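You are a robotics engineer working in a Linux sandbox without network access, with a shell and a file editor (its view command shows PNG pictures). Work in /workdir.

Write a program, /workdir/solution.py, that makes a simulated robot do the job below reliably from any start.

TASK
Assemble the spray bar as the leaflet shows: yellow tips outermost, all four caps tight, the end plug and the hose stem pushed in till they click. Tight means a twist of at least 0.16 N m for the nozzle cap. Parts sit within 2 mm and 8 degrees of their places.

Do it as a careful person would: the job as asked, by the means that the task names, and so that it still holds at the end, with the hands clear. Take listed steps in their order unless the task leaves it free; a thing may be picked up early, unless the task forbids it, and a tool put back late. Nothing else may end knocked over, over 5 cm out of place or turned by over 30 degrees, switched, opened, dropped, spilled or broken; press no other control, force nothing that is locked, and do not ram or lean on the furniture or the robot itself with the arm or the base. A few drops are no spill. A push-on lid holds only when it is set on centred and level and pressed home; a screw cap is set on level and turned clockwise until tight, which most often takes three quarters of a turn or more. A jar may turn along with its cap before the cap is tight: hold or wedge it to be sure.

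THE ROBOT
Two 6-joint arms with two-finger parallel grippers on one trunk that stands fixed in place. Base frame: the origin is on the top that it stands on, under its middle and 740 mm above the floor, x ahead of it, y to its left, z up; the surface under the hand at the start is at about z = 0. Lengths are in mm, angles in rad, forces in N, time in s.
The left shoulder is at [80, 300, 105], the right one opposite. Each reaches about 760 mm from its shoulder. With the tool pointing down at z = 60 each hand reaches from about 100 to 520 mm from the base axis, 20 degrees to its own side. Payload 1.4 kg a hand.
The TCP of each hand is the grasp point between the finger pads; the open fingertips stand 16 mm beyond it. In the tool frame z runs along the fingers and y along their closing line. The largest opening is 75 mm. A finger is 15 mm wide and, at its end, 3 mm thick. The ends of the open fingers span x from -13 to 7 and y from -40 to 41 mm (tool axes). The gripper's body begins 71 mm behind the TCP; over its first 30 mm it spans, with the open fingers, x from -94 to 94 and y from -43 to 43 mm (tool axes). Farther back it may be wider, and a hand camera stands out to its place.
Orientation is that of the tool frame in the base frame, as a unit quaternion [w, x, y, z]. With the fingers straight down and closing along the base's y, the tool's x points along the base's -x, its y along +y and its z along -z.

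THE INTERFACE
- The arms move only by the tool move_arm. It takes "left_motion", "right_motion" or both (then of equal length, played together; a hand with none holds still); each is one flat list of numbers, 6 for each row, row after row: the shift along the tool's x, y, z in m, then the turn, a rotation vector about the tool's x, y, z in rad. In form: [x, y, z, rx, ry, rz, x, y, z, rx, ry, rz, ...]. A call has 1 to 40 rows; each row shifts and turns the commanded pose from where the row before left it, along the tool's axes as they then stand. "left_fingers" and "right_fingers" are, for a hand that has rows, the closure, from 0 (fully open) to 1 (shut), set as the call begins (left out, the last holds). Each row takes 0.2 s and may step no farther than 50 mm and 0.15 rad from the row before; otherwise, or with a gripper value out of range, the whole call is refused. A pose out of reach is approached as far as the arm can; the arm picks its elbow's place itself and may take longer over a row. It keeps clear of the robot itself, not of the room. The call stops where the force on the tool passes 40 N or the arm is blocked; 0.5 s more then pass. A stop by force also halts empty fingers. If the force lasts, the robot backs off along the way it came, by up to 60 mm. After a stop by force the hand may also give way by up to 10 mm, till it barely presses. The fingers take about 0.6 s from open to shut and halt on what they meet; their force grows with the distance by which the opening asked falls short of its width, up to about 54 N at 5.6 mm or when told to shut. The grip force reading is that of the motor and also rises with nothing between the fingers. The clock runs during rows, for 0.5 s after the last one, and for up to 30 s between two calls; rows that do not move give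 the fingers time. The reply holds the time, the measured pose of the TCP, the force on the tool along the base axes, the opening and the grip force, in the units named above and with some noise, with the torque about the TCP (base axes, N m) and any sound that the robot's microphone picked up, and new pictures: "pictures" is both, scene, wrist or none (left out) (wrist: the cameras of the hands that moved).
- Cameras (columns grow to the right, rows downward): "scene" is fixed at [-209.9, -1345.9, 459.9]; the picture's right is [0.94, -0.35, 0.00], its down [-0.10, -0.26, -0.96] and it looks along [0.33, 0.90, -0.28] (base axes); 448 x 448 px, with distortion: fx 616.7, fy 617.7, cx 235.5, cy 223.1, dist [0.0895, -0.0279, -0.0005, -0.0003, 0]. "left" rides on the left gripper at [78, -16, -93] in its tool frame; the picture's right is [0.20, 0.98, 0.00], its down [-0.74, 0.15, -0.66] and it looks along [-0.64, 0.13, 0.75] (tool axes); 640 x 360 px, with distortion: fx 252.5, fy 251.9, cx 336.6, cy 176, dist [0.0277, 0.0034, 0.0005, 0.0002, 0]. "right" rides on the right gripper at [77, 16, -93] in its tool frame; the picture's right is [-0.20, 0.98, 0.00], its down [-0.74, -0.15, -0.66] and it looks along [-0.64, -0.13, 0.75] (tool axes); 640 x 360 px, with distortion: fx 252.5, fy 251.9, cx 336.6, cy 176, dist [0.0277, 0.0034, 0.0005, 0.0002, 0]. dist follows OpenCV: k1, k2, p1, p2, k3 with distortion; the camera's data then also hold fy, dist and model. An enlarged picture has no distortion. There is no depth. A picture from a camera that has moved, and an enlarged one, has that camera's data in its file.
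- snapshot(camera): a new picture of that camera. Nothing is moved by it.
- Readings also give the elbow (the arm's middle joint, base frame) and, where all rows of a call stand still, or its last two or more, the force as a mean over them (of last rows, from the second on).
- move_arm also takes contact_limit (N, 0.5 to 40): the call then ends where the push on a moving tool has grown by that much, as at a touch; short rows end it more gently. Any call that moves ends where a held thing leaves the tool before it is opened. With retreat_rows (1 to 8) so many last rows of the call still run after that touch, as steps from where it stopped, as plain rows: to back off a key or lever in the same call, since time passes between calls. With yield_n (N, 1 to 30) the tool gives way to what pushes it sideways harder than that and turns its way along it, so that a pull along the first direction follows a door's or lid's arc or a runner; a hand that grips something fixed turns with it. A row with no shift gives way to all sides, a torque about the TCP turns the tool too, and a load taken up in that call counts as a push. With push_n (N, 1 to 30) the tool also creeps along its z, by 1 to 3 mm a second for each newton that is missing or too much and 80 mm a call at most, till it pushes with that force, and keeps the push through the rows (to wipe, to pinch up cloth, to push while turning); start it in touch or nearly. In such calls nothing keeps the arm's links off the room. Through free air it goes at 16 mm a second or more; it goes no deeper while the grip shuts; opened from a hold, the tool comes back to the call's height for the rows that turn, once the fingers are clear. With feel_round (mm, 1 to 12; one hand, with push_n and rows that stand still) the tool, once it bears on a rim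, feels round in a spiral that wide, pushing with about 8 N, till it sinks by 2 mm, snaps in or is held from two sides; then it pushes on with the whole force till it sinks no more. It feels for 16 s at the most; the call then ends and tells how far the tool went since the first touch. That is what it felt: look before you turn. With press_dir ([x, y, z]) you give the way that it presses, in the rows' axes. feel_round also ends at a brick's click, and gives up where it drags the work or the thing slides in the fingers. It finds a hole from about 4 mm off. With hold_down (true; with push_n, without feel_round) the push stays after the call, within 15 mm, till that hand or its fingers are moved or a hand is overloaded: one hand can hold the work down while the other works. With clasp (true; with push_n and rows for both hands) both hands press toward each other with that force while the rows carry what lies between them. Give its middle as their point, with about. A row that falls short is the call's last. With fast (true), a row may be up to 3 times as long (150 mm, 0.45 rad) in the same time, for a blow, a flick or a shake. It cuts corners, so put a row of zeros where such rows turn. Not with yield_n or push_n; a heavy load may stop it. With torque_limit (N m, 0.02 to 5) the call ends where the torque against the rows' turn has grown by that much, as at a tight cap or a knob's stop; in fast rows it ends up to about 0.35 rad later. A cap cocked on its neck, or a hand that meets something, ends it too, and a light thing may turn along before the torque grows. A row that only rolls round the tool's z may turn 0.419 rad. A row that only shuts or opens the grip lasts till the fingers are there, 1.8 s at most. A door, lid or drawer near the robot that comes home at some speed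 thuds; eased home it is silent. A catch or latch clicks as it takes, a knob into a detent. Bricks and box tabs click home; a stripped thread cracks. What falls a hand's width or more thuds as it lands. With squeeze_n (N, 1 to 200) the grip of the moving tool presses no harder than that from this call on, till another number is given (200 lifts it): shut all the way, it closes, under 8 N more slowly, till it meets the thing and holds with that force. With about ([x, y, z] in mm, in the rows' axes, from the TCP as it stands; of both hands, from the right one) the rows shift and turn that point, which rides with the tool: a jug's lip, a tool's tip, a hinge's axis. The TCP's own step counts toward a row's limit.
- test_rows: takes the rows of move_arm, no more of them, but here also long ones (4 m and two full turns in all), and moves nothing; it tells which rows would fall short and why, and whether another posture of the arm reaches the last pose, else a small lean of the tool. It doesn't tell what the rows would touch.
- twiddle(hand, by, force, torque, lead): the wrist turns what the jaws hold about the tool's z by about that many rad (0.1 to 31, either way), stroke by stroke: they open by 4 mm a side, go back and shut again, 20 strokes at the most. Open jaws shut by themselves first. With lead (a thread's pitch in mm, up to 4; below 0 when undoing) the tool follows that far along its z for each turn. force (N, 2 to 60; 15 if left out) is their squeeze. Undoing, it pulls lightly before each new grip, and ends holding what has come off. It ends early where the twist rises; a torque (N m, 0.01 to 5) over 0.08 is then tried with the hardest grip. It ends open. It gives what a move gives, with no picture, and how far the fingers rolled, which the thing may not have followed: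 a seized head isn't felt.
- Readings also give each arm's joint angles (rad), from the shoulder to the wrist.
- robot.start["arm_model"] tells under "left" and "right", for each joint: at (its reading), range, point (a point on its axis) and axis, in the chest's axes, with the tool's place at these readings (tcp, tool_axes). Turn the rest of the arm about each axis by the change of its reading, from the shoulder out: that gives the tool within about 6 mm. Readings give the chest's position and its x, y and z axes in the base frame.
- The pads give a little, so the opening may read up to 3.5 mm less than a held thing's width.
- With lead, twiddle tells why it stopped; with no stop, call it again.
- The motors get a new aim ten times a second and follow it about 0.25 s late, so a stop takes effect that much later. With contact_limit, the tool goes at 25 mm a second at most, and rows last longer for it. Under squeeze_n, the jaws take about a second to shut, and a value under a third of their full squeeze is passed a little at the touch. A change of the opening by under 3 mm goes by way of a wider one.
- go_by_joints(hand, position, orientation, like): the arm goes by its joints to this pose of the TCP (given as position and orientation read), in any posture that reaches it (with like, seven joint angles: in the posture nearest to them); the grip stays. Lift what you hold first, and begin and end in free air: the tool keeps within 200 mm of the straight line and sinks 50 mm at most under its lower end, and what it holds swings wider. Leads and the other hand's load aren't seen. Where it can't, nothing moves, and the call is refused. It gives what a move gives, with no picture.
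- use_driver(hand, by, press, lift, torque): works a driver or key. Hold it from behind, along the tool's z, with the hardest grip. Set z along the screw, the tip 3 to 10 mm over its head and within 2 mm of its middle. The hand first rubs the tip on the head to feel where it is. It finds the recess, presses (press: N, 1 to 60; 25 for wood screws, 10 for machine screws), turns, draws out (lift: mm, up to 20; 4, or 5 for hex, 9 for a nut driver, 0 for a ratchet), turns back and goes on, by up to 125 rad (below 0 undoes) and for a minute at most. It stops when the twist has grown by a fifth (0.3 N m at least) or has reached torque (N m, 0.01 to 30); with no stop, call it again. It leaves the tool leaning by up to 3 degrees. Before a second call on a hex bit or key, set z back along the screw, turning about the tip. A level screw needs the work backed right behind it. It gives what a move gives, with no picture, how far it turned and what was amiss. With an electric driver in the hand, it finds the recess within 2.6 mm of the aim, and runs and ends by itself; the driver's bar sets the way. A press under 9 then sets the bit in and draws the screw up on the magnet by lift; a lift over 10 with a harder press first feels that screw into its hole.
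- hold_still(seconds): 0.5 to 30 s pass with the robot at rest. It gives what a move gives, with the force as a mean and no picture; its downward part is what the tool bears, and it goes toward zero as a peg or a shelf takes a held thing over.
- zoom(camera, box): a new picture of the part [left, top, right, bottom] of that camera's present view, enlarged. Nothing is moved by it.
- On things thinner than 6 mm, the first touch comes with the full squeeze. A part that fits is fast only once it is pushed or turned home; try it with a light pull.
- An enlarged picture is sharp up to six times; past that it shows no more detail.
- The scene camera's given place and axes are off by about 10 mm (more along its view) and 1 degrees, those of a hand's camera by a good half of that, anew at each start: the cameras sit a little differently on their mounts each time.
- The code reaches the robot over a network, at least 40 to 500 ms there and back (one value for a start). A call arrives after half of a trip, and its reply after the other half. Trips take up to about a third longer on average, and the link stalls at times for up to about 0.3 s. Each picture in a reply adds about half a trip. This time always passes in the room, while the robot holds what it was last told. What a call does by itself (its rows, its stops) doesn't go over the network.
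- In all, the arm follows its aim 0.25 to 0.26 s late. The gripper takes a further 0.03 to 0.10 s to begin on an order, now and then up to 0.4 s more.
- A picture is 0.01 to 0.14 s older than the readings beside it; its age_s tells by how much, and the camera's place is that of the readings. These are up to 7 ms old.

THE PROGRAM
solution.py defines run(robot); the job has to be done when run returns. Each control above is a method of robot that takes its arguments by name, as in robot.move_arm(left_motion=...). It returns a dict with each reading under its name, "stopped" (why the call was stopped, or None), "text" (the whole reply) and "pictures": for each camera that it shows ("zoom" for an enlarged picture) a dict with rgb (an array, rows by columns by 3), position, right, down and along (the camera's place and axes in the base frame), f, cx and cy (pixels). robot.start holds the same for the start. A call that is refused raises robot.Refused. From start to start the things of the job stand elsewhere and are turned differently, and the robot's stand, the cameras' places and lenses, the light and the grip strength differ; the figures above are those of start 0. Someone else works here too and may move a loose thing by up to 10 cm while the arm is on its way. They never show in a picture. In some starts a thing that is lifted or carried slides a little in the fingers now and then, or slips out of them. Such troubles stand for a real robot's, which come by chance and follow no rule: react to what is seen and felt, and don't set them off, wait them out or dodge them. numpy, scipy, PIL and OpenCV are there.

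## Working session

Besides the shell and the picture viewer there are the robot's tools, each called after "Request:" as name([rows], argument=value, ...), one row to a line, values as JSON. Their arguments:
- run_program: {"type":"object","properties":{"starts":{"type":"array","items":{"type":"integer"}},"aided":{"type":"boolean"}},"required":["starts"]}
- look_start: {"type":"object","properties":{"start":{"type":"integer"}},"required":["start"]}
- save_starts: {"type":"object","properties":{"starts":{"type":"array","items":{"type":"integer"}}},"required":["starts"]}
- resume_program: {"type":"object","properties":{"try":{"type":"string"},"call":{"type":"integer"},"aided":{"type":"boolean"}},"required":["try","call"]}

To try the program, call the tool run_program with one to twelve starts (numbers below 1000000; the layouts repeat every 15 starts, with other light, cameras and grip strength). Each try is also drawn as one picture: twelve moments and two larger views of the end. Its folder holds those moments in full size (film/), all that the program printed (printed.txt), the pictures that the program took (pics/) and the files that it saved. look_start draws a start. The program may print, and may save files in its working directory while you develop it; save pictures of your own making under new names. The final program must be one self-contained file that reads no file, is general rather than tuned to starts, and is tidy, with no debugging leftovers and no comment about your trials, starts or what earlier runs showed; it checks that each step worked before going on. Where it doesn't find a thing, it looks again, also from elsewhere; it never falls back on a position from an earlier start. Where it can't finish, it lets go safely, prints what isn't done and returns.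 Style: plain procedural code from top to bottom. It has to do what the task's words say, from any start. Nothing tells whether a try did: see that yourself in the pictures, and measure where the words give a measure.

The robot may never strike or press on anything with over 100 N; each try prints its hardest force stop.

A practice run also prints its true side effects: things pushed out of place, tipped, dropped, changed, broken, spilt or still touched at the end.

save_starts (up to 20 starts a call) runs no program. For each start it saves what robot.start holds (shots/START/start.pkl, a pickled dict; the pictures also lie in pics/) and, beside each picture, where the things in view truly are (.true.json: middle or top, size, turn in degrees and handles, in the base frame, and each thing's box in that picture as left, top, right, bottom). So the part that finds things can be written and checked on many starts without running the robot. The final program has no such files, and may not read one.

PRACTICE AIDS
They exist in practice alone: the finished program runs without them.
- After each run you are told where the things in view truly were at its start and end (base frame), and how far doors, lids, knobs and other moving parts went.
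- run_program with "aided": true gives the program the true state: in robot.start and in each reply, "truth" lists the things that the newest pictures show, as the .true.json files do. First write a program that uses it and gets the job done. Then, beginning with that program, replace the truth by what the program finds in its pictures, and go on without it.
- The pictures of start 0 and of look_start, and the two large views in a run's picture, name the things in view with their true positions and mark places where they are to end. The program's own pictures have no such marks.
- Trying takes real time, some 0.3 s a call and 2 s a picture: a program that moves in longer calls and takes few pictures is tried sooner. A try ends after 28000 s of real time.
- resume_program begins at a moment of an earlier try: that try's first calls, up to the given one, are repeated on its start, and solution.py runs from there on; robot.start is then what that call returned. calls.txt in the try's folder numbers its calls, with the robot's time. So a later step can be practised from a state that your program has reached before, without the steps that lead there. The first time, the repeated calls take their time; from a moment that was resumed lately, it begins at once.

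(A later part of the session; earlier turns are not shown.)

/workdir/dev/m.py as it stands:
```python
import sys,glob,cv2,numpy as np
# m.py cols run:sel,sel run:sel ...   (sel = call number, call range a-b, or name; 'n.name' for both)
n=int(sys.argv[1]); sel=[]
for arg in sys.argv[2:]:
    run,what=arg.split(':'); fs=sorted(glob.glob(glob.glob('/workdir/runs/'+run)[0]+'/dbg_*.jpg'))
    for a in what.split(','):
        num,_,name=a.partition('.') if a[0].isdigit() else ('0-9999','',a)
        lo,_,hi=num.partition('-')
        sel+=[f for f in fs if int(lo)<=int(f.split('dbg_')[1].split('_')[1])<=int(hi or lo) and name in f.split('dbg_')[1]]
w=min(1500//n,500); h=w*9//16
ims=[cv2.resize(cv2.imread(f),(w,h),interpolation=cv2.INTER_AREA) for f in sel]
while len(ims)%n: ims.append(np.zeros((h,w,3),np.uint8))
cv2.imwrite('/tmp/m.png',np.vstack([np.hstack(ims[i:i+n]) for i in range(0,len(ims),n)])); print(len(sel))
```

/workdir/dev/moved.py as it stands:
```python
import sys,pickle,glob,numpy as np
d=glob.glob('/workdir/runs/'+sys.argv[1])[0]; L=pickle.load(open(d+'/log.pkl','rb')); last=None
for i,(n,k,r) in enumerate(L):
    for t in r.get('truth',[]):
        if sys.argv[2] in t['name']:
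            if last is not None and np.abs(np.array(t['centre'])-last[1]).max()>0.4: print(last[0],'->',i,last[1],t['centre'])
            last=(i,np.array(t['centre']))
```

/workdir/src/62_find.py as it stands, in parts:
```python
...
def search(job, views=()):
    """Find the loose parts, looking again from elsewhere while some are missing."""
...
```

```bash
cd /workdir; N=42 python dev/d.py '023_start38'; N=22 python dev/d.py '023_start[25]1' '023_start3[0-79]' | grep -v "joint 4 at its end"
```

```text
===== 023_start38
113 PLAN green [192.2 -180.5 6.4] [-0.6 -0.8 0.2] (5.1,'left',0.26,1.75,None,[277.2,52.6,5.1]) 27.9
142 PLAN green [192.6 -183.8 12.5] [-0.6 -0.8 0.2] (5.2,'left',0.26,1.74,None,[277.2,52.6,5.1]) 16.2
145 examined ([192.6,-184.1,12.1],[-0.6,-0.8,0.2],0.82) [('filter',[184,-193,7],81)]
158 laid down [276.8 52.7 6.9] [0.9 0.5 0.2]
158 PLAN green [276.8 52.7 6.9] [0.9 0.5 0.2] (5.4,'left',0.0,0.96,1,[338.8,-248. ,54.]) 1.0
161 examined ([273.9,51.5,7.5],[0.9,0.4,0.1],1.0) [('filter',[289,58,7],81)]
178 MISS
186 laid down [403.6 -33.7 6.1] [0.5 0.9 0.2]
186 PLAN green [403.6 -33.7 6.1] [0.5 0.9 0.2] (5.8,'left',0.0,1.11,1,[338.8,-248. ,54.]) 0.9
189 examined ([403. ,-34.5,5.4],[0.5,0.9,0.2],0.98) [('filter',[410,-22,7],81)]
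204 held [-6.9 -1. 7.7] [0.4 -7.5 -0.2] 0.89 24
209 MISS
217 laid down [114.4 -139.9 3.8] [1. 0. 0.2]
248 PLAN green [103.1 -137.5 6.3] [1. -0. 0.2] (5.7,'right',0.0,1.11,1,[338.8,-248. ,54.]) 4.1
251 examined ([103.3,-137.5,6.3],[1. ,-0. ,0.2],1.0) [('filter',[120,-139,7],81)]
271 set in 11.6 [-0.5,-2.3,6.3]
272 set in 7.7 [-3.1,-4.6,11.9]
273 set in 4.4 [-5.5,-6.6,15.0]
324 PLAN yellow [137.2 -383.2 13.3] [1. 0.1 -0.3] (4.5,'right',0.26,1.98,None,[140.2,-140. ,10.6]) 18.6
327 examined ([137.1,-381.2,14.2],[1. ,0.1,-0.2],1.0) [('ay tip',[149,-383,8],104)]
334 MISS
365 PLAN yellow [137.5 -382.6 13.8] [1. 0.1 -0.2] (5.5,'right',3.67,-1.67,None,[140.2,-140. ,10.6]) 17.6
368 examined None []
368 MISS
368 LOST None
394 PLAN yellow [115.3 -409. 0.] [0. 0. 1.] (5.7,'right',0.0,0.0,0,[338.8,-326. ,78.]) 1.6
396 REFUSED [115.3 -409. 67.] [-0.9 -0.5 2.6 1. 1.6 -0.9]
409 PLAN yellow [103.9 -405.6 15.1] [0.9 -0.2 -0.3] (6.1,'right',0.26,1.25,3,[338.8,-92. ,78.]) 1.4
412 examined ([104. ,-405.7,15.2],[0.9,-0.2,-0.3],1.0) [('ay tip',[116,-410,8],104)]
421 MISS
515 PLAN yellow [96.8 -399.4 20.5] [0. -0. -1.] (12.5,'right',1.05,2.56,None,[130. ,10.5,13.4]) 47.5
517 REFUSED [99.9 -404.6 57.8] [-1.1 0.3 2.3 1.1 1.6 -0.1]
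581 PLAN yellow [96.8 -399.4 20.5] [0. -0. -1.] (13.4,'right',1.31,2.56,None,[130. ,10.5,13.4]) 50.6
583 REFUSED [98.4 -405.2 57.8] [-1.3 0.3 2.3 1.1 1.6 -0.]
647 PLAN yellow [96.8 -399.4 20.5] [0. -0. -1.] (14.3,'right',0.79,2.56,None,[130. ,10.5,13.4]) 42.6
650 examined ([88.5,-396. ,13.9],[0.9,-0.4,-0.3],0.53) [('ay tip',[100,-402,9],46)]
650 MISS
650 LOST None
===== 023_start21
178 PLAN red [403.5 123.8 0.] [0. 0. 1.] (2.4,'left',4.97,0.15,2,[338.2,81.6,78.]) 1.7
181 examined None []
181 MISS
181 LOST None
252 PLAN red [404. 67.2 11.1] [-0. -1. -0.2] (9.6,'right',2.88,-1.24,2,[338.2,81.6,78.]) 0.6
256 examined ([400.2,68. ,12.9],[-0. ,-1. ,-0.3],1.0) [('ay tip',[404,53,8],104)]
267 held [-3.1 0.8 1.7] [-0.2 0.6 0.4] 1.0 17
269 MISS
278 laid down [300.9 220.1 15.] [-1. 0. -0.3]
278 PLAN red [300.9 220.1 15.] [-1. 0. -0.3] (9.0,'left',0.26,-1.27,2,[338.2,81.6,78.]) 0.8
282 PLAN red [303.5 218.7 12.9] [-1. 0. -0.3] (9.8,'left',3.14,-1.28,2,[338.2,81.6,78.]) 0.6
285 examined ([303.4,218.3,12.7],[-1. ,0. ,-0.3],0.99) [('ay tip',[294,216,8],104)]
305 MISS
313 laid down [285.6 210.8 12.] [0.5 0.8 -0.3]
506 PLAN black [40.3 162.6 0.] [0. 0. 1.] (3.6,'left',5.24,0.0,2,[338.2,81.6,73.5]) 19.5
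508 REFUSED [40.3 162.6 64.] [-1.5 -0.3 2.5 0.9 1.6 -0.5]
568 PLAN black [34.5 162.3 1.1] [-0. -0. 1.] (5.1,'left',3.4,0.0,2,[338.2,81.6,73.5]) 13.9
572 examined ([34.4,162.6,1.3],[-0,-0,1.],0.83) [('le cap',[37,161,11],0)]
585 set in 3.5 [1.2,-2.2,3.3]
586 set in 3.2 [2.4,-1.2,6.9]
===== 023_start51
578 PLAN orange [472.7 305.6 10.] [0.2 1. 0.] (3.8,'left',2.88,-1.41,'orange',[336.3,196.3,40.]) 0.9
581 examined ([471.3,304.5,9.7],[0.2,1. ,0.],1.0) [('d plug',[480,319,10],90)]
597 >> ['heard: pop']
606 PLAN blue [436.2 -197.9 8.9] [0.4 -0.9 0.] (3.2,'right',3.14,-1.42,'blue',[337.7,-110.5,40.]) 1.3
609 examined ([434.3,-198.7,9.3],[0.4,-0.9,-0.],0.96) [('e stem',[449,-228,10],90)]
626 press 14 [331.3 -132.7 50.7] [-3.7,-13.3,2.6]
629 held [0.5 -0.5 3.4] [0.4 -6.6 2.3] 0.86 60
641 >> ['heard: pop']
===== 023_start30
104 PLAN yellow [259.8 -241.2 11.6] [1. 0.1 -0.2] (4.0,'right',0.0,2.17,None,[450. ,-249.8,10.6]) 7.6
107 examined ([260.2,-241.6,11.5],[1. ,0.1,-0.2],1.0) [('ay tip',[258,-244,8],104)]
120 laid down [450.6 -249.7 8.7] [-0. -1. -0.2]
211 PLAN black [304.3 206.3 0.6] [0. -0. 1.] (3.4,'left',0.0,0.45,3,[349.4,-88.8,73.5]) 1.4
214 examined ([308.7,208.9,0.3],[0,0,1.],0.95) [('le cap',[301,205,11],0)]
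273 PLAN black [174.2 -310.9 2.9] [0. -0. 1.] (9.1,'right',5.5,0.0,0,[351.4,-322.8,73.5]) 1.5
471 PLAN blue [350.7 -545.5 9.2] [1. 0. 0.] False 0.0
475 examined None []
475 MISS
475 LOST None
===== 023_start31
392 PLAN orange [315. -12.8 8.5] [1. 0. 0.] False 0.0
395 examined None []
395 MISS
395 LOST None
423 PLAN orange [384.3 -20.5 13.3] [0. 1. 0.] (2.4,'left',3.14,-1.42,'orange',[339. ,-102.9,40.]) 0.9
426 examined ([384.4,-20.1,13.9],[0,1,0.],1.0) [('d plug',[388,-5,10],90)]
444 MISS
448 held [5.4 -0.9 12.6] [2.3 -33.6 -5.] 0.97 58
452 laid down [361.6 -79.2 16.4] [0.9 0.5 0.]
===== 023_start32
20 PLAN green [366.3 145.8 0.] [0. 0. 1.] (3.7,'left',5.76,0.3,3,[340. ,-41.4,54.]) 4.3
23 examined None []
23 MISS
23 LOST None
47 PLAN green [451.6 197.9 2.6] [-0.4 0.9 0.2] (5.1,'left',0.0,0.95,3,[340. ,-41.4,54.]) 2.5
50 examined ([450.6,198.4,1.1],[-0.4,0.9,0.2],1.0) [('filter',[446,210,7],81)]
66 set in 5.1 [0.1,-0.5,1.1]
===== 023_start33
137 PLAN yellow [140.8 -394. 0.] [0. 0. 1.] (3.2,'right',4.71,0.15,0,[331.7,-178.3,78.]) 2.0
140 examined None []
140 MISS
140 LOST None
===== 023_start34
193 PLAN yellow [401.6 -27.4 0.] [0. 0. 1.] (2.7,'left',0.0,0.15,3,[338.1,58.3,78.]) 2.6
197 examined ([402.6,-26.5,3.1],[-0,0,1.],0.99) [('ay tip',[404,-28,11],0)]
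208 held [-3.1 0.7 -0.1] [0.2 0. 0.6] 0.98 26
===== 023_start35
209 PLAN black [234.2 249.9 -1.4] [0. 0. 1.] (3.0,'left',0.0,0.3,3,[341.7,-39.5,73.5]) 1.8
212 examined ([233.8,250.7,-1.8],[0,0,1.],0.87) [('le cap',[234,248,11],0)]
429 PLAN orange [465. 107.4 9.3] [0. 1. 0.] (3.2,'left',3.14,-1.42,'orange',[341.5,-3.1,40.]) 0.9
432 examined ([463.7,107.3,9.3],[0,1,0.],1.0) [('d plug',[464,121,10],90)]
449 press 14 [337.7 21.8 55.7] [-2.2,13.7,1.4]
450 held [1.9 -0.5 2.8] [0.5 -10.2 -2.8] 0.85 48
455 held [-2. -0.4 -0.1] [1.5 5.6 -0.] 0.76 42
===== 023_start36
40 PLAN green [147.8 109.9 0.] [0. 0. 1.] (3.3,'left',3.67,0.15,3,[338.4,160.7,54.]) 6.0
45 examined None []
45 MISS
45 LOST None
109 PLAN green [156.6 192.1 5.7] [-0.7 -0.7 0.2] (3.8,'left',0.0,1.56,None,[290. ,285.2,5.1]) 29.7
112 examined ([154.2,193.4,5.6],[-0.7,-0.7,0.2],0.82) [('filter',[149,179,7],81)]
126 laid down [290.4 285.3 4.7] [0. 1. 0.2]
===== 023_start37
495 PLAN blue [492.2 -250.9 10.4] [0.3 -0.9 -0.] (3.9,'right',3.4,-1.42,'blue',[331.9,-212.4,40.]) 1.1
498 examined ([491.9,-251. ,9.6],[0.3,-0.9,-0.],0.95) [('e stem',[510,-279,10],90)]
515 press 14 [327.6 -243.1 60.] [1.9,-12.2,-2.4]
527 press 14 [326.8 -242.9 60.7] [-0.9,-10.8,-0.6]
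===== 023_start39
20 PLAN green [295.7 337.4 0.] [0. 0. 1.] (3.8,'left',0.26,0.15,3,[339.6,55.4,54.]) 3.0
23 examined None []
23 MISS
23 LOST None
100 PLAN green [334.4 416.2 4.1] [-0.9 -0.3 0.2] (4.7,'left',3.14,-1.25,None,[297.4,287.2,5.1]) 39.9
103 examined ([334.4,415.6,4.3],[-0.9,-0.3,0.2],1.0) [('filter',[319,414,7],81)]
118 laid down [297.5 288. 4.6] [-0.5 0.9 0.2]
```

```bash
cd /workdir && awk '$1>=161 && $1<=210' runs/023_start38/notes.txt | cut -c1-150; python dev/m.py 4 023_start38:170-178,200-209
```

```text
161  examined (array([273.9,  51.5,   7.5]), array([0.9, 0.4, 0.1]), 1.0) [('filter', [289, 58, 7], 81)]
163   pick miss [-1.4  0.4  0.4]
165   pick miss [ 1.1 -1.  -0.8]
167   pick miss [ 0.8 -0.6  2.7]
169   at grip [ 0.4 -0.3 -2.4]
171   at grip [ 0.7 -0.7  0.3]
172   gripped 16.3 27.4 [ 3.7 -0.  11.9]
176   held [-1.6  1.2  2.7] [ 0.7 -0.1  0.2] 1.0 26
176   goal [ 345.  -255.3   50.9] 0.44 21
176   aside [ 4.3 -3.8  0. ] gap 30.1 askew 1.7
178   held [ 0.1  0.2 -0.4] [ 0.3 -1.1  0. ] 1.0 26
178   goal [ 344.9 -255.4   51.7] 0.46 22
178 MISS
182   held [ 0.6  0.  -1. ] [ 0.2 -0.6 -0. ] 1.0 26
186 laid down [403.6 -33.7   6.1] [0.5 0.9 0.2]
186 PLAN green [403.6 -33.7   6.1] [0.5 0.9 0.2] (5.8, 'left', 0.0, 1.11, 1, array([ 338.8, -248. ,   54. ])) 0.9
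189  examined (array([403. , -34.5,   5.4]), array([0.5, 0.9, 0.2]), 0.98) [('filter', [410, -22, 7], 81)]
191   pick miss [ 0.7 -0.5 -1.4]
193   at grip [ 0.4 -1.8 -0.4]
194   gripped 16.4 27.5 [ 5.3 -0.  12.2]
198   held [-0.8 -0.   1.3] [-0.5 -0.9 -0.4] 1.0 24
198   goal [ 347.6 -250.5   51.6] 0.55 26
198   aside [ 1.6 -0.6  0. ] gap 23.9 askew 1.6
200   held [-0.3 -0.1  0.7] [-0.1  2.  -0.1] 1.0 26
200   goal [ 347.5 -250.7   54.4] 0.63 30
200   aside [-8.   2.9  0. ] gap 9.5 askew 2.0
202   held [-1.6  1.5  1.6] [ 3.2 -0.2  1.6] 1.0 26
202   goal [ 347.  -250.7   56. ] 0.64 34
202   aside [ 2.4 -0.7  0. ] gap 6.4 askew 3.1
204   held [-6.9 -1.   7.7] [ 0.4 -7.5 -0.2] 0.89 24
204   goal [ 346.7 -251.    55.9] 0.63 33
204   aside [11.6 -2.9  0. ] gap 8.6 askew 7.5
206   held [-0.2 -0.2  0.2] [-0.5 -0.1 -0.3] 0.83 23
206   goal [ 347.3 -250.    56.6] 0.45 23
206   aside [-0.9 -3.2  0. ] gap 9.2 askew 1.2
208   held [-0.1 -0.1  0.1] [-0.1  0.1 -0. ] 0.83 23
208   goal [ 347.4 -250.3   57.8] 0.55 27
208   aside [-1.9  0.8  0. ] gap 8.3 askew 0.3
209 MISS
18
```

View /tmp/m.png

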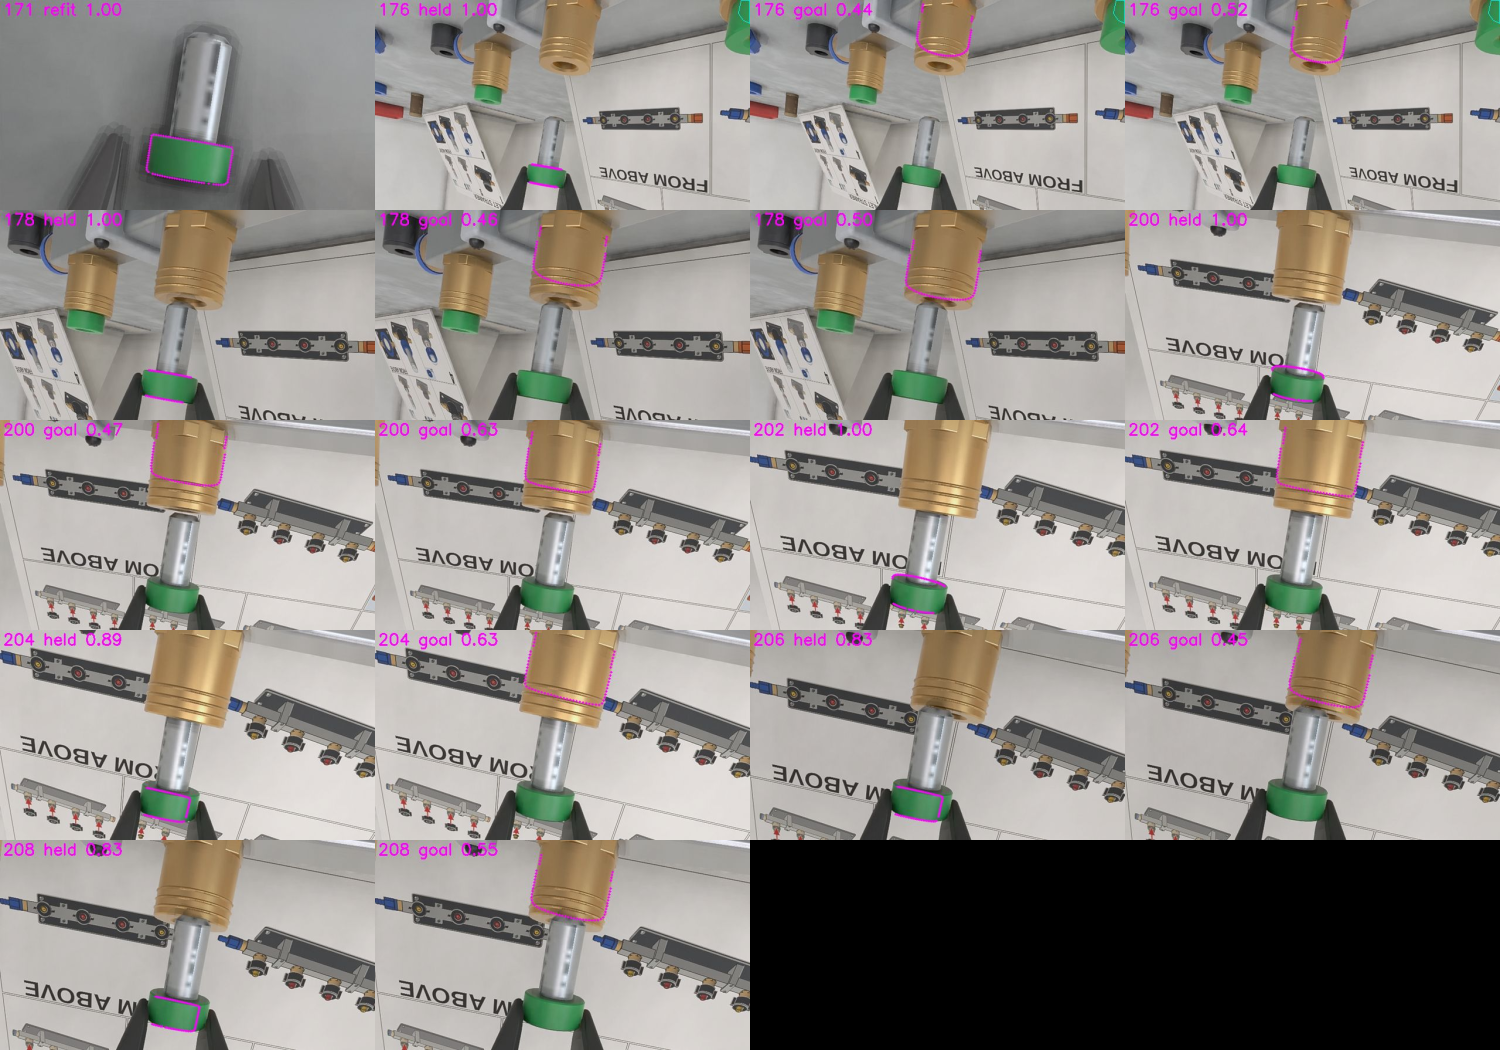

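```bash
cd /workdir && awk '$1>=324 && $1<=425' runs/023_start38/notes.txt | cut -c1-170 | grep -v -E "^[0-9]+ (green|red|black|orange|blue|yellow)"; python dev/m.py 4 023_start38:327-334,368,412-421,650; python dev/moved.py 023_start38 "spray tip" | head -20
```

```text
324 PLAN yellow [ 137.2 -383.2   13.3] [ 1.   0.1 -0.3] (4.5, 'right', 0.26, 1.98, None, array([ 140.2, -140. ,   10.6])) 18.6
327  examined (array([ 137.1, -381.2,   14.2]), array([ 1. ,  0.1, -0.2]), 1.0) [('ay tip', [149, -383, 8], 104)]
329   pick miss [-1.2 -0.5 -0. ]
331   at grip [-1.4 -0.9 -0.1]
332   gripped 0.1 44.6 [ 1.4 -0.  12.5]
334 MISS
365 PLAN yellow [ 137.5 -382.6   13.8] [ 1.   0.1 -0.2] (5.5, 'right', 3.67, -1.67, None, array([ 140.2, -140. ,   10.6])) 17.6
368  examined None []
368 MISS
368 LOST None
394 PLAN yellow [ 115.3 -409.     0. ] [0. 0. 1.] (5.7, 'right', 0.0, 0.0, 0, array([ 338.8, -326. ,   78. ])) 1.6
396 REFUSED [ 115.3 -409.    67. ] [-0.9 -0.5  2.6  1.   1.6 -0.9]
397 PLAN yellow [ 115.3 -409.     0. ] [0. 0. 1.] (6.1, 'right', 0.0, -0.2, 0, array([ 338.8, -326. ,   78. ])) 1.1
400  examined (array([ 103.9, -405.6,   15.1]), array([ 0.9, -0.2, -0.3]), 1.0) [('ay tip', [116, -410, 8], 104)]
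409 PLAN yellow [ 103.9 -405.6   15.1] [ 0.9 -0.2 -0.3] (6.1, 'right', 0.26, 1.25, 3, array([338.8, -92. ,  78. ])) 1.4
412  examined (array([ 104. , -405.7,   15.2]), array([ 0.9, -0.2, -0.3]), 1.0) [('ay tip', [116, -410, 8], 104)]
414   pick miss [ 0.8 -0.9  1.2]
416   at grip [ 0.5 -0.3 -1.6]
418   at grip [ 0.8 -0.3 -0.9]
419   gripped 0.0 44.4 [-1.  0. 16.]
421 MISS
9
0 -> 0 [135. -60.  11.] [415.0, -98.0, 11.0]
0 -> 0 [415. -98.  11.] [405.0, -230.0, 11.0]
0 -> 1 [ 405. -230.   11.] [135.0, -60.0, 11.0]
1 -> 1 [135. -60.  11.] [415.0, -98.0, 11.0]
1 -> 1 [415. -98.  11.] [405.0, -230.0, 11.0]
1 -> 2 [ 405. -230.   11.] [149.0, -383.0, 8.0]
2 -> 2 [ 149. -383.    8.] [135.0, -60.0, 11.0]
2 -> 2 [135. -60.  11.] [415.0, -98.0, 11.0]
2 -> 2 [415. -98.  11.] [405.0, -230.0, 11.0]
2 -> 3 [ 405. -230.   11.] [149.0, -383.0, 8.0]
3 -> 3 [ 149. -383.    8.] [135.0, -60.0, 11.0]
3 -> 3 [135. -60.  11.] [415.0, -98.0, 11.0]
3 -> 3 [415. -98.  11.] [405.0, -230.0, 11.0]
3 -> 4 [ 405. -230.   11.] [135.0, -60.0, 11.0]
4 -> 4 [135. -60.  11.] [415.0, -98.0, 11.0]
4 -> 4 [415. -98.  11.] [405.0, -230.0, 11.0]
4 -> 5 [ 405. -230.   11.] [149.0, -383.0, 8.0]
5 -> 5 [ 149. -383.    8.] [135.0, -60.0, 11.0]
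5 -> 5 [135. -60.  11.] [415.0, -98.0, 11.0]
5 -> 5 [415. -98.  11.] [405.0, -230.0, 11.0]Traceback (most recent call last):
  File "/workdir/dev/moved.py", line 6, in <module>
    if last is not None and np.abs(np.array(t['centre'])-last[1]).max()>0.4: print(last[0],'->',i,last[1],t['centre'])
                                                                             ~~~~~^^^^^^^^^^^^^^^^^^^^^^^^^^^^^^^^^^^^
BrokenPipeError: [Errno 32] Broken pipe
```

View /tmp/m.png

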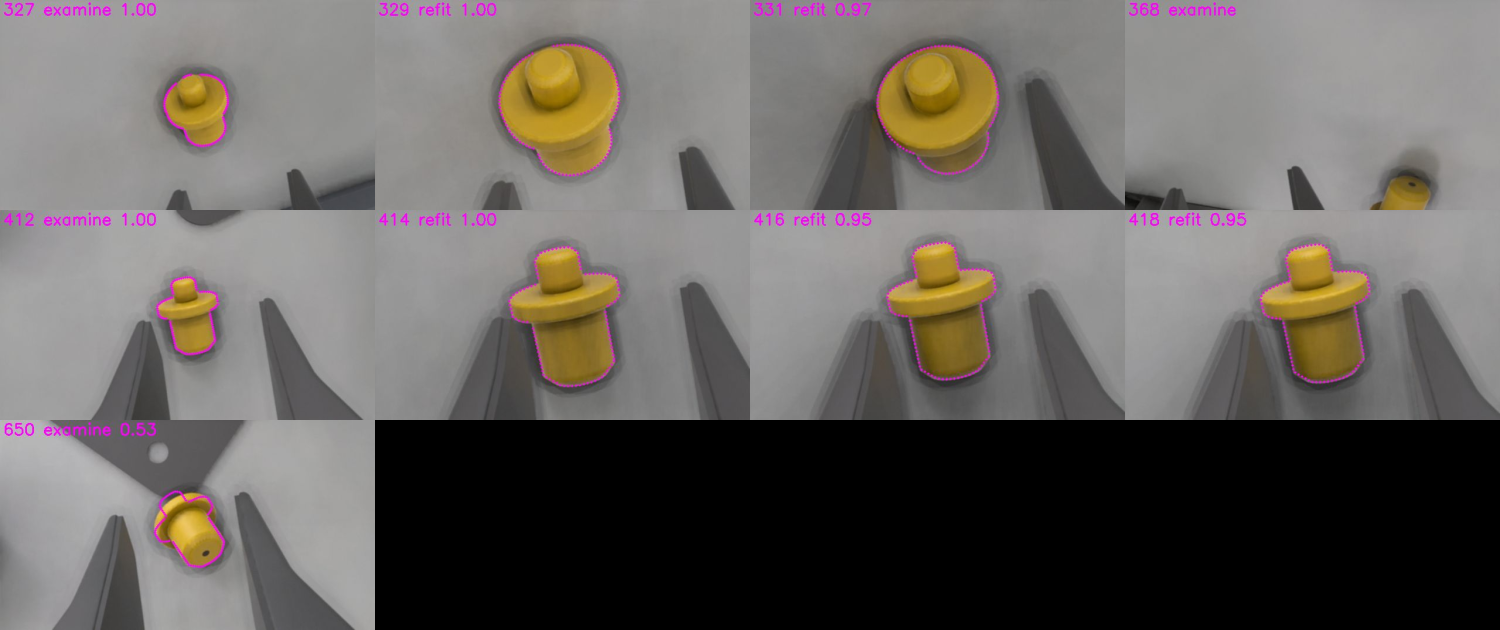

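```bash
cd /workdir && cat > dev/g.py <<'EOF'
import sys,glob,re
for a in sys.argv[1:]:
  for d in sorted(glob.glob('/workdir/runs/'+a)):
    N=[re.sub(r'\s+',' ',re.sub(r'array\(|\s+(?=\])|(?<=\[)\s+','',l)) for l in open(d+'/notes.txt')]
    plan=None
    for i,l in enumerate(N):
        m=re.search(r"PLAN (green|red|yellow) \[(.*?)\] \[(.*?)\] \([\d.]+, '(\w+)', ([-\d.]+), ([-\d.]+)",l)
        if 'PLAN' in l: plan=m
        if 'examined' in l: ex=l
        if 'gripped' in l and plan and abs(float(plan.group(3).split()[2]))<0.9:
            held=[re.search(r'held (\[.*?\] \[.*?\])',x).group(1) for x in N[i+1:i+4] if ' held [' in x][:1]
            print(d[-11:],plan.group(1)[0],plan.group(4)[0],plan.group(6),'z',re.search(r'\(\[.*?, .*?, (.*?)\]',ex).group(1),re.search(r'at grip (.*)',N[i-1]).group(1) if 'at grip' in N[i-1] else '',l.replace('gripped',''),*held); plan=None
EOF
python dev/g.py '01[679]_*' '02[13]_*' | sort -k2,2 -k4,4n
```

```text
/016_start1 g r -1.71 z 4. [1. 0.6 -0.7]  77  16.7 26.8 [-2. 0. 10.]  [-0. 0.3 0.9] [0.5 0.1 1.]
/016_start8 g r -1.52 z 5.8 [0.5 0.6 -0.3]  150  16.0 28.2 [-3. 0. 12.3]  [-1.4 -0.1 -0.9] [-0.3 0.8 -0.5]
023_start39 g l -1.25 z 4.3 [1.1 -0.5 -1.2]  110  16.5 27.2 [-6.9 0. 11.9]  [0.3 0.7 0.1] [-0.7 0.4 0.8]
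/016_start1 g r -1.06 z 4.4 [-0.7 -1.5 -0.9]  93  16.3 27.3 [-3.9 -0. 12.5]  [-2.1 0.3 0.7] [0.1 0.7 2.1]
/016_start8 g r -1.06 z 4.4 [1. -0.4 -0.]  103  16.2 26.8 [-5. -0. 11.9]  [-10.6 -1.2 10.4] [0.5 -5.7 3.4]
017_start13 g l -1.04 z 2.9 [-0.3 -1.8 -0.5]  54  16.6 30.3 [-3.8 -0. 13.8]  [-0.2 -0.6 0.8] [-0.2 0.3 -0.]
/016_start8 g r -0.86 z 7. [-0.5 -0.2 -0.6]  166  16.8 27.6 [-2.4 0. 14.3]  [-5.4 -1.5 6.8] [-1.5 0.9 -0.4]
017_start11 g l -0.86 z 4.9 [1.1 1. 0.2]  111  16.4 26.5 [-4.2 -0. 12.9]  [-2.5 0.1 4.1] [0.9 0.9 1.1]
023_start32 g l 0.95 z 1.1 [-1. -0.4 -0.2]  55  16.0 26.0 [3.4 -0. 13.2]  [-0.8 -0.1 1.5] [-0.4 -0.4 -0.7]
023_start39 g l 0.95 z 3.7 [0.5 -0.3 1.3]  129  16.6 28.0 [4. 0. 12.2]  [1.3 1.2 2.1] [-0.1 0.4 2.9]
/017_start8 g l 0.96 z 5.9 [1. -1.6 0.8]  100  16.6 28.1 [3.2 0. 12.5]  [-0.6 -0.6 4.5] [-3.1 -1.1 -0.5]
019_start23 g l 0.96 z 6.5 [-0.4 -0.7 -0.1]  110  16.4 27.5 [4. -0. 12.5]  [-2.4 1.4 5.2] [-0.3 -0.4 -1.2]
021_start23 g l 0.96 z 7.5 [0.2 -1.5 0.6]  172  15.9 28.8 [3.9 -0. 12.9]  [0.9 1.3 3.2] [0.4 0.9 -2.3]
023_start36 g l 0.96 z 5.4 [0.6 -0.8 -0.3]  136  16.5 26.9 [3.3 0. 12.1]  [-1.2 0.4 2.8] [0.4 -0.4 0.1]
023_start38 g l 0.96 z 7.5 [0.7 -0.7 0.3]  172  16.3 27.4 [3.7 -0. 11.9]  [-1.6 1.2 2.7] [0.7 -0.1 0.2]
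021_start15 g r 1.11 z 2.8 [0.4 -0.2 -0.4]  58  16.0 26.3 [3.7 -0. 13.]  [-3.4 -1. 5.7] [-1.6 -3.3 -1.3]
021_start27 g l 1.11 z 2.6 [-1.8 0.4 -0.2]  140  16.4 28.8 [2.8 -0. 11.3]  [-3.8 0.3 4.4] [0.6 -7.7 -1.]
023_start38 g l 1.11 z 5.4 [0.4 -1.8 -0.4]  194  16.4 27.5 [5.3 -0. 12.2]  [-0.8 -0. 1.3] [-0.5 -0.9 -0.4]
023_start38 g r 1.11 z 6.3 [0.3 0.2 0.]  260  16.7 27.4 [3.5 0. 11.6]  [-0.9 -1.4 2.8] [1. -3.3 0.1]
021_start27 g l 1.56 z 2.6 [0.8 0.3 1.1]  124  16.3 27.1 [2.6 0. 8.6]  [-1.2 0.1 0.5] [-0.1 2.5 -1.1]
023_start36 g l 1.56 z 5.6 [0.8 -0.8 -0.3]  117  16.5 26.5 [2.3 -0. 10.]  [-1.2 -0. 0.1] [0.2 0.1 1.2]
019_start23 g l 1.74 z 10.4 [-1.6 0. -0.]  92  16.4 27.1 [0.7 -0. 11.]  [-1.6 0.8 1.] [-0.4 0.2 0.5]
023_start38 g l 1.74 z 12.1 [0.2 -0.2 -0.4]  150  16.1 27.1 [1.8 -0. 11.2]  [-1.4 0. 0.] [-0.3 0.2 -1.7]
/016_start8 g l 1.75 z 11.8 [0.5 -0.8 2.4]  86  16.6 26.9 [1.4 -0. 11.]  [1. 0.2 -2.8] [0.2 0.3 -0.2]
/017_start8 g l 1.75 z 11.3 [-1.3 -2.1 0.4]  84  16.4 27.3 [-0.5 -0. 12.3]  [1.3 0.1 0.1] [-0.5 0.8 0.8]
021_start23 g l 1.75 z 12. [-0.1 -1.4 0.4]  154  16.6 28.0 [0.7 0. 11.7]  [-2.2 0.8 -1.4] [-0.2 0.1 1.9]
023_start21 r l -1.28 z 12.7 [0.4 0.2 -1.3]  290  10.8 27.5 [-1.3 0. 16.1]  [-0.7 -0.9 0.7] [-0.5 0.7 1.1]
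023_start21 r r -1.24 z 12.9 [0.8 -0.6 -1.]  263  9.9 30.5 [1.2 0. 16.8]  [-3.1 0.8 1.7] [-0.2 0.6 0.4]
023_start21 r l 1.24 z 12.2 [0.6 -0.8 0.4]  324  10.7 27.0 [1. -0. 13.6]  [0.8 -0.9 1.7] [-1.2 -1.6 1.5]
/017_start8 y l -1.29 z 12.2 [0.2 -1.3 -0.4]  141  16.0 26.6 [-2.7 0. 14.]  [1.2 -0.1 -0.1] [-1.4 0.7 0.8]
021_start23 y l -1.29 z 14.4 [-0.4 -0.9 -0.4]  281  10.9 29.5 [-2.6 -0. 14.4]  [-0.9 0.7 -0.2] [-0.2 0.3 1.2]
023_start33 y r 1.21 z 15.9 [-0.2 -0. -0.4]  191  10.6 28.1 [0.1 0. 14.4]  [0.7 0.4 1.3] [0.1 -0.3 -2.6]
023_start30 y r 1.23 z 8.6 [-1.3 0. -0.2]  132  10.9 27.6 [-0. 0. 14.4]  [0.6 -0.4 1.7] [0.1 0.3 -1.6]
021_start15 y r 1.24 z 8.9 [1. -0.6 -0.7]  165  10.7 27.2 [-0.6 0. 14.8]  [0.9 -0. 1.2] [0.5 1.1 1.5]
021_start23 y l 1.24 z 10.8 [0.5 -0.8 -0.3]  324  10.8 25.9 [0.6 0. 15.9]  [-1.1 1.4 3.3] [1. 0.1 -2.8]
023_start38 y r 1.25 z 15.2 [0.8 -0.3 -0.9]  419  0.0 44.4 [-1. 0. 16.] 
/016_start8 y r 1.31 z 13.3 [1.9 -0.2 -0.5]  211  10.7 29.9 [-1.3 -0. 13.7]  [1.1 -0.1 0.6] [-0.1 0.5 4.7]
/017_start8 y r 1.98 z 13.7 [0.3 -0.6 -1.1]  124  16.1 27.2 [-0.9 -0. 12.5]  [-0.5 -0.1 -0.8] [-0.7 0. -0.]
019_start23 y r 1.98 z 13.1 [-0. -0.4 0.7]  137  10.5 30.0 [0.3 -0. 12.5]  [8.6 3.2 -0.8] [7. -2.4 -3.7]
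021_start23 y r 1.98 z 13.4 [1.1 0.2 -0.8]  261  16.2 27.1 [-0.8 0. 14.4]  [0.3 1. 0.3] [1.3 -0.7 -0.7]
023_start38 y r 1.98 z 14.2 [-1.4 -0.9 -0.1]  332  0.1 44.6 [1.4 -0. 12.5] 
019_start15 y r 2.17 z 11.5 [1.2 0. 0.1]  117  16.2 26.8 [-0.8 0. 12.6]  [-1.7 -0.2 1.] [0.2 -1.7 -0.5]
021_start15 y r 2.17 z 11.5 [2. -0.2 0.]  147  16.2 26.4 [-0.2 -0. 14.6]  [-1.8 -0.3 0.5] [-0.9 -2. -0.5]
023_start30 y r 2.17 z 11.5 [0. 0.4 -1.4]  112  16.2 26.7 [0.6 0. 12.6]  [-2.3 -0.5 0.2] [0.2 -1.1 0.3]
```

```bash
cd /workdir && ls && wc -l src/*.py && cat src/00* 2>/dev/null; cat src/10_geometry.py src/20_shapes.py
```

```text
dev
pics
runs
shots
solution.py
src
start0
  123 src/10_geometry.py
   80 src/20_shapes.py
  154 src/30_pictures.py
   40 src/35_spots.py
   55 src/40_calibration.py
  136 src/45_map.py
   96 src/50_motion.py
  153 src/55_room.py
   56 src/60_survey.py
  157 src/62_find.py
  159 src/65_identify.py
  220 src/70_plan.py
  197 src/75_handle.py
  277 src/80_fitting.py
  153 src/90_main.py
 2056 total
import itertools

import cv2
import numpy as np
from scipy import ndimage
from scipy.spatial.transform import Rotation

# ---------------------------------------------------------------- geometry
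# Lengths are in mm, angles in rad. A pose is a pair (position, 3 x 3 matrix of axes).

SIDE = {'left': 1, 'right': -1}
OTHER = {'left': 'right', 'right': 'left'}
UP = np.array([0., 0., 1.])
DOWN = np.diag([-1., 1., -1.])
HALF = np.pi / 2
JOINT_LOW = np.array([-2.583, -1.536, 0.035, -1.536, 0.035, -2.059])
JOINT_HIGH = np.array([2.583, 2.059, 3.054, 1.536, 3.107, 2.059])
UPPER_ARM, FOREARM, WRIST, HAND = 264.07, np.array([-60., 0., 245.]), 74., np.array([44., 0., 166.3])


def turn(vector):
    return cv2.Rodrigues(np.array(vector, float))[0]


def turn_vector(matrix):
    return Rotation.from_matrix(matrix).as_rotvec()


def rot_x(a):
    c, s = np.cos(a), np.sin(a)
    return np.array([[1, 0, 0], [0, c, -s], [0, s, c]])


def rot_y(a):
    c, s = np.cos(a), np.sin(a)
    return np.array([[c, 0, s], [0, 1, 0], [-s, 0, c]])


def rot_z(a):
    c, s = np.cos(a), np.sin(a)
    return np.array([[c, -s, 0], [s, c, 0], [0, 0, 1]])


def norm(v):
    return float(np.linalg.norm(v))


def unit(v):
    return np.array(v, float) / norm(v)


def wrap(a, period=2 * np.pi):
    return (a + period / 2) % period - period / 2


def angle_between(a, b):
    return float(np.arccos(np.clip(unit(a) @ unit(b), -1, 1)))


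def relative(frame, pose):
    """A pose in the axes of a frame."""
    return (pose[0] - frame[0]) @ frame[1], frame[1].T @ pose[1]


def holding_at(in_hand, position, axes):
    """The pose of the tool that puts what rides on it at this pose."""
    tool = axes @ in_hand[1].T
    return position - tool @ in_hand[0], tool


def tool_axes(yaw, lean=0.):
    """Fingers down, the camera looking toward yaw; lean swings the fingertips that way."""
    return rot_z(yaw) @ rot_y(-lean) @ DOWN


def arm_foot(hand):
    return np.array([60., 300. * SIDE[hand], 105.])


def arm_chain(hand, q):
    """Shoulder, elbow, the two wrist joints, the TCP and the tool's axes at the joint angles q."""
    swing, pitch = rot_z(q[0]), q[1] + q[2] + q[3]
    shoulder = arm_foot(hand) + swing @ [20., 0., 0.]
    elbow = shoulder + swing @ rot_y(q[1]) @ [0., 0., UPPER_ARM]
    wrist = elbow + swing @ rot_y(q[1] + q[2]) @ FOREARM
    neck = wrist + swing @ rot_y(pitch) @ [0., 0., WRIST]
    axes = swing @ rot_y(pitch) @ rot_x(q[4] - HALF) @ rot_z(q[5])
    return shoulder, elbow, wrist, neck, neck + axes @ HAND, axes


def forward(hand, q):
    return arm_chain(hand, q)[4:]


def inverse(hand, position, axes, margin=0.):
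    """Joint angles of a pose, or None if it is out of reach or within margin of a joint's end."""
    neck = position - axes @ HAND - arm_foot(hand)
    swing = np.arctan2(neck[1], neck[0])
    m = rot_z(-swing) @ axes
    pitch = np.arctan2(m[0, 2], m[2, 2]) % (2 * np.pi)
    out = np.hypot(neck[0], neck[1]) - 20 - WRIST * np.sin(pitch)
    high = neck[2] - WRIST * np.cos(pitch)
    fore = norm(FOREARM)
    k = (out * out + high * high - UPPER_ARM ** 2 - fore ** 2) / (2 * UPPER_ARM * fore)
    if abs(k) > 1:
        return None
    bend = np.arccos(k)
    q1 = np.arctan2(out, high) - np.arctan2(fore * np.sin(bend), UPPER_ARM + fore * k)
    q2 = bend + np.arctan2(-FOREARM[0], FOREARM[2])
    q = np.array([swing, q1, q2, pitch - q1 - q2, HALF - np.arcsin(np.clip(m[1, 2], -1, 1)),
                  np.arctan2(m[1, 0], m[1, 1])])
    return q if np.all(q > JOINT_LOW + margin) and np.all(q < JOINT_HIGH - margin) else None


def mirrored(q):
    return np.array([-q[0], q[1], q[2], q[3], np.pi - q[4], -q[5]])


def read_pose(reply, hand):
    w, x, y, z = reply[hand + '_orientation']
    return np.array(reply[hand + '_position'], float), Rotation.from_quat([x, y, z, w]).as_matrix()




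# ---------------------------------------------------------------- shapes
# A shape is a list of convex pieces, each a cloud of points; z runs along the part's axis.

def round_piece(*rings, sides=40, phase=0.):
    a = phase + np.arange(sides) * 2 * np.pi / sides
    return np.vstack([np.c_[r * np.cos(a), r * np.sin(a), np.full(sides, float(z))] for r, z in rings])


def box_piece(x, y, z):
    return np.array([[a, b, c] for a in x for b in y for c in z], float)


FINGER = ((16., 5.4, -6.25, 2.8), (-12.9, 7., -28.2, 6.7), (-58., 8., -51., 24.5))  # z, front, back, thickness


def finger_shape(opening):
    cuts = [np.array([(front, 0, z), (back, 0, z), (front, thick, z), (back, 2.8, z)]) + [0, opening / 2, 0]
            for z, front, back, thick in FINGER]
    return [np.vstack(cuts[k:k + 2]) * [1, side, 1] for k in (0, 1) for side in (-1, 1)]


def hexagon(low, high):
    return round_piece((10.9, low), (11.45, low + 0.5), (11.45, high - 0.5), (10.9, high), sides=6, phase=HALF)


# Each part's origin is the middle of the end that goes in first.
FILTER_BODY = round_piece((4.3, 0), (5.15, 0.9), (5.15, 22))
FILTER_RING = round_piece((8.45, 22), (8.75, 22.3), (8.75, 29.45), (8.2, 30))
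SHAPE = {
    'filter': [FILTER_BODY, FILTER_RING],
    'tip': [round_piece((2.6, 0), (3.45, 0.85), (3.45, 6)), round_piece((8.4, 5.9), (8.75, 6.25), (8.75, 8.5), (8.4, 8.85)),
            round_piece((5.97, 8.85), (5.97, 19.1), (4.07, 21))],
    'cap': [round_piece((14.7, 0), (14.8, 0.3), (14.85, 21.9)), box_piece((14, 20.8), (-1.85, 1.85), (2.4, 20.9)),
            box_piece((-20.8, -14), (-1.85, 1.85), (2.4, 20.9))],
    'plug': [round_piece((3.9, 0), (5, 1.1), (5, 13)), hexagon(13, 33)],
    'stem': [round_piece((4.75, 0), (5.92, 1.2), (5.92, 13)), hexagon(13, 33), round_piece((5.1, 33), (5.6, 46), (4.6, 51))]}
SOCKET = [round_piece((10.9, 0), (11.42, -0.5), (11.78, -1.8), (11.78, -9.5)), round_piece((11.3, -9.5), (11.3, -24))]
PORT = [round_piece((11.22, 0), (11.22, -5))]
PORT_PIPE = [round_piece((10.2, -5), (10.2, -16))]
CAP_HOLE = [round_piece((6.7, 22), (6.7, 21.9))]
KIND = {'green': 'filter', 'red': 'tip', 'yellow': 'tip', 'black': 'cap', 'orange': 'plug', 'blue': 'stem'}
LENGTH = {'filter': 30., 'tip': 21., 'cap': 22., 'plug': 33., 'stem': 51.}
LYING_TILT = {'filter': 1.41, 'tip': 1.82, 'cap': HALF, 'plug': HALF, 'stem': HALF}

# The bar's frame: the origin on the table under its middle, y toward the orange end.
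SOCKET_PLACES = np.array([[0., y, 76.] for y in (-117, -39, 39, 117)])
PORT_PLACES = {'blue': np.array([0., -165.5, 40.]), 'orange': np.array([0., 165.5, 40.])}


def layers_of(colour):
    """The outlines that a part of that colour is known by."""
    if colour == 'green':
        return [([FILTER_RING], 'green', 0, 30)]
    if colour == 'black':
        return [(SHAPE['cap'], 'black', 0, 22), (CAP_HOLE, 'any', 0, 22)]
    return [(SHAPE[KIND[colour]], colour, 0, 51)]


def placed(shape, position, axes):
    return [piece @ axes.T + position for piece in shape]


def middle_of(part):
    return part['position'] + part['axes'][:, 2] * LENGTH[part['kind']] / 2


def is_upright(part):
    return part['axes'][2, 2] > 0.95


def lowest_point(kind, axes):
    return (np.vstack(SHAPE[kind]) @ axes[2]).min()


def ground_under(part):
    return part['position'][2] + lowest_point(part['kind'], part['axes'])
```

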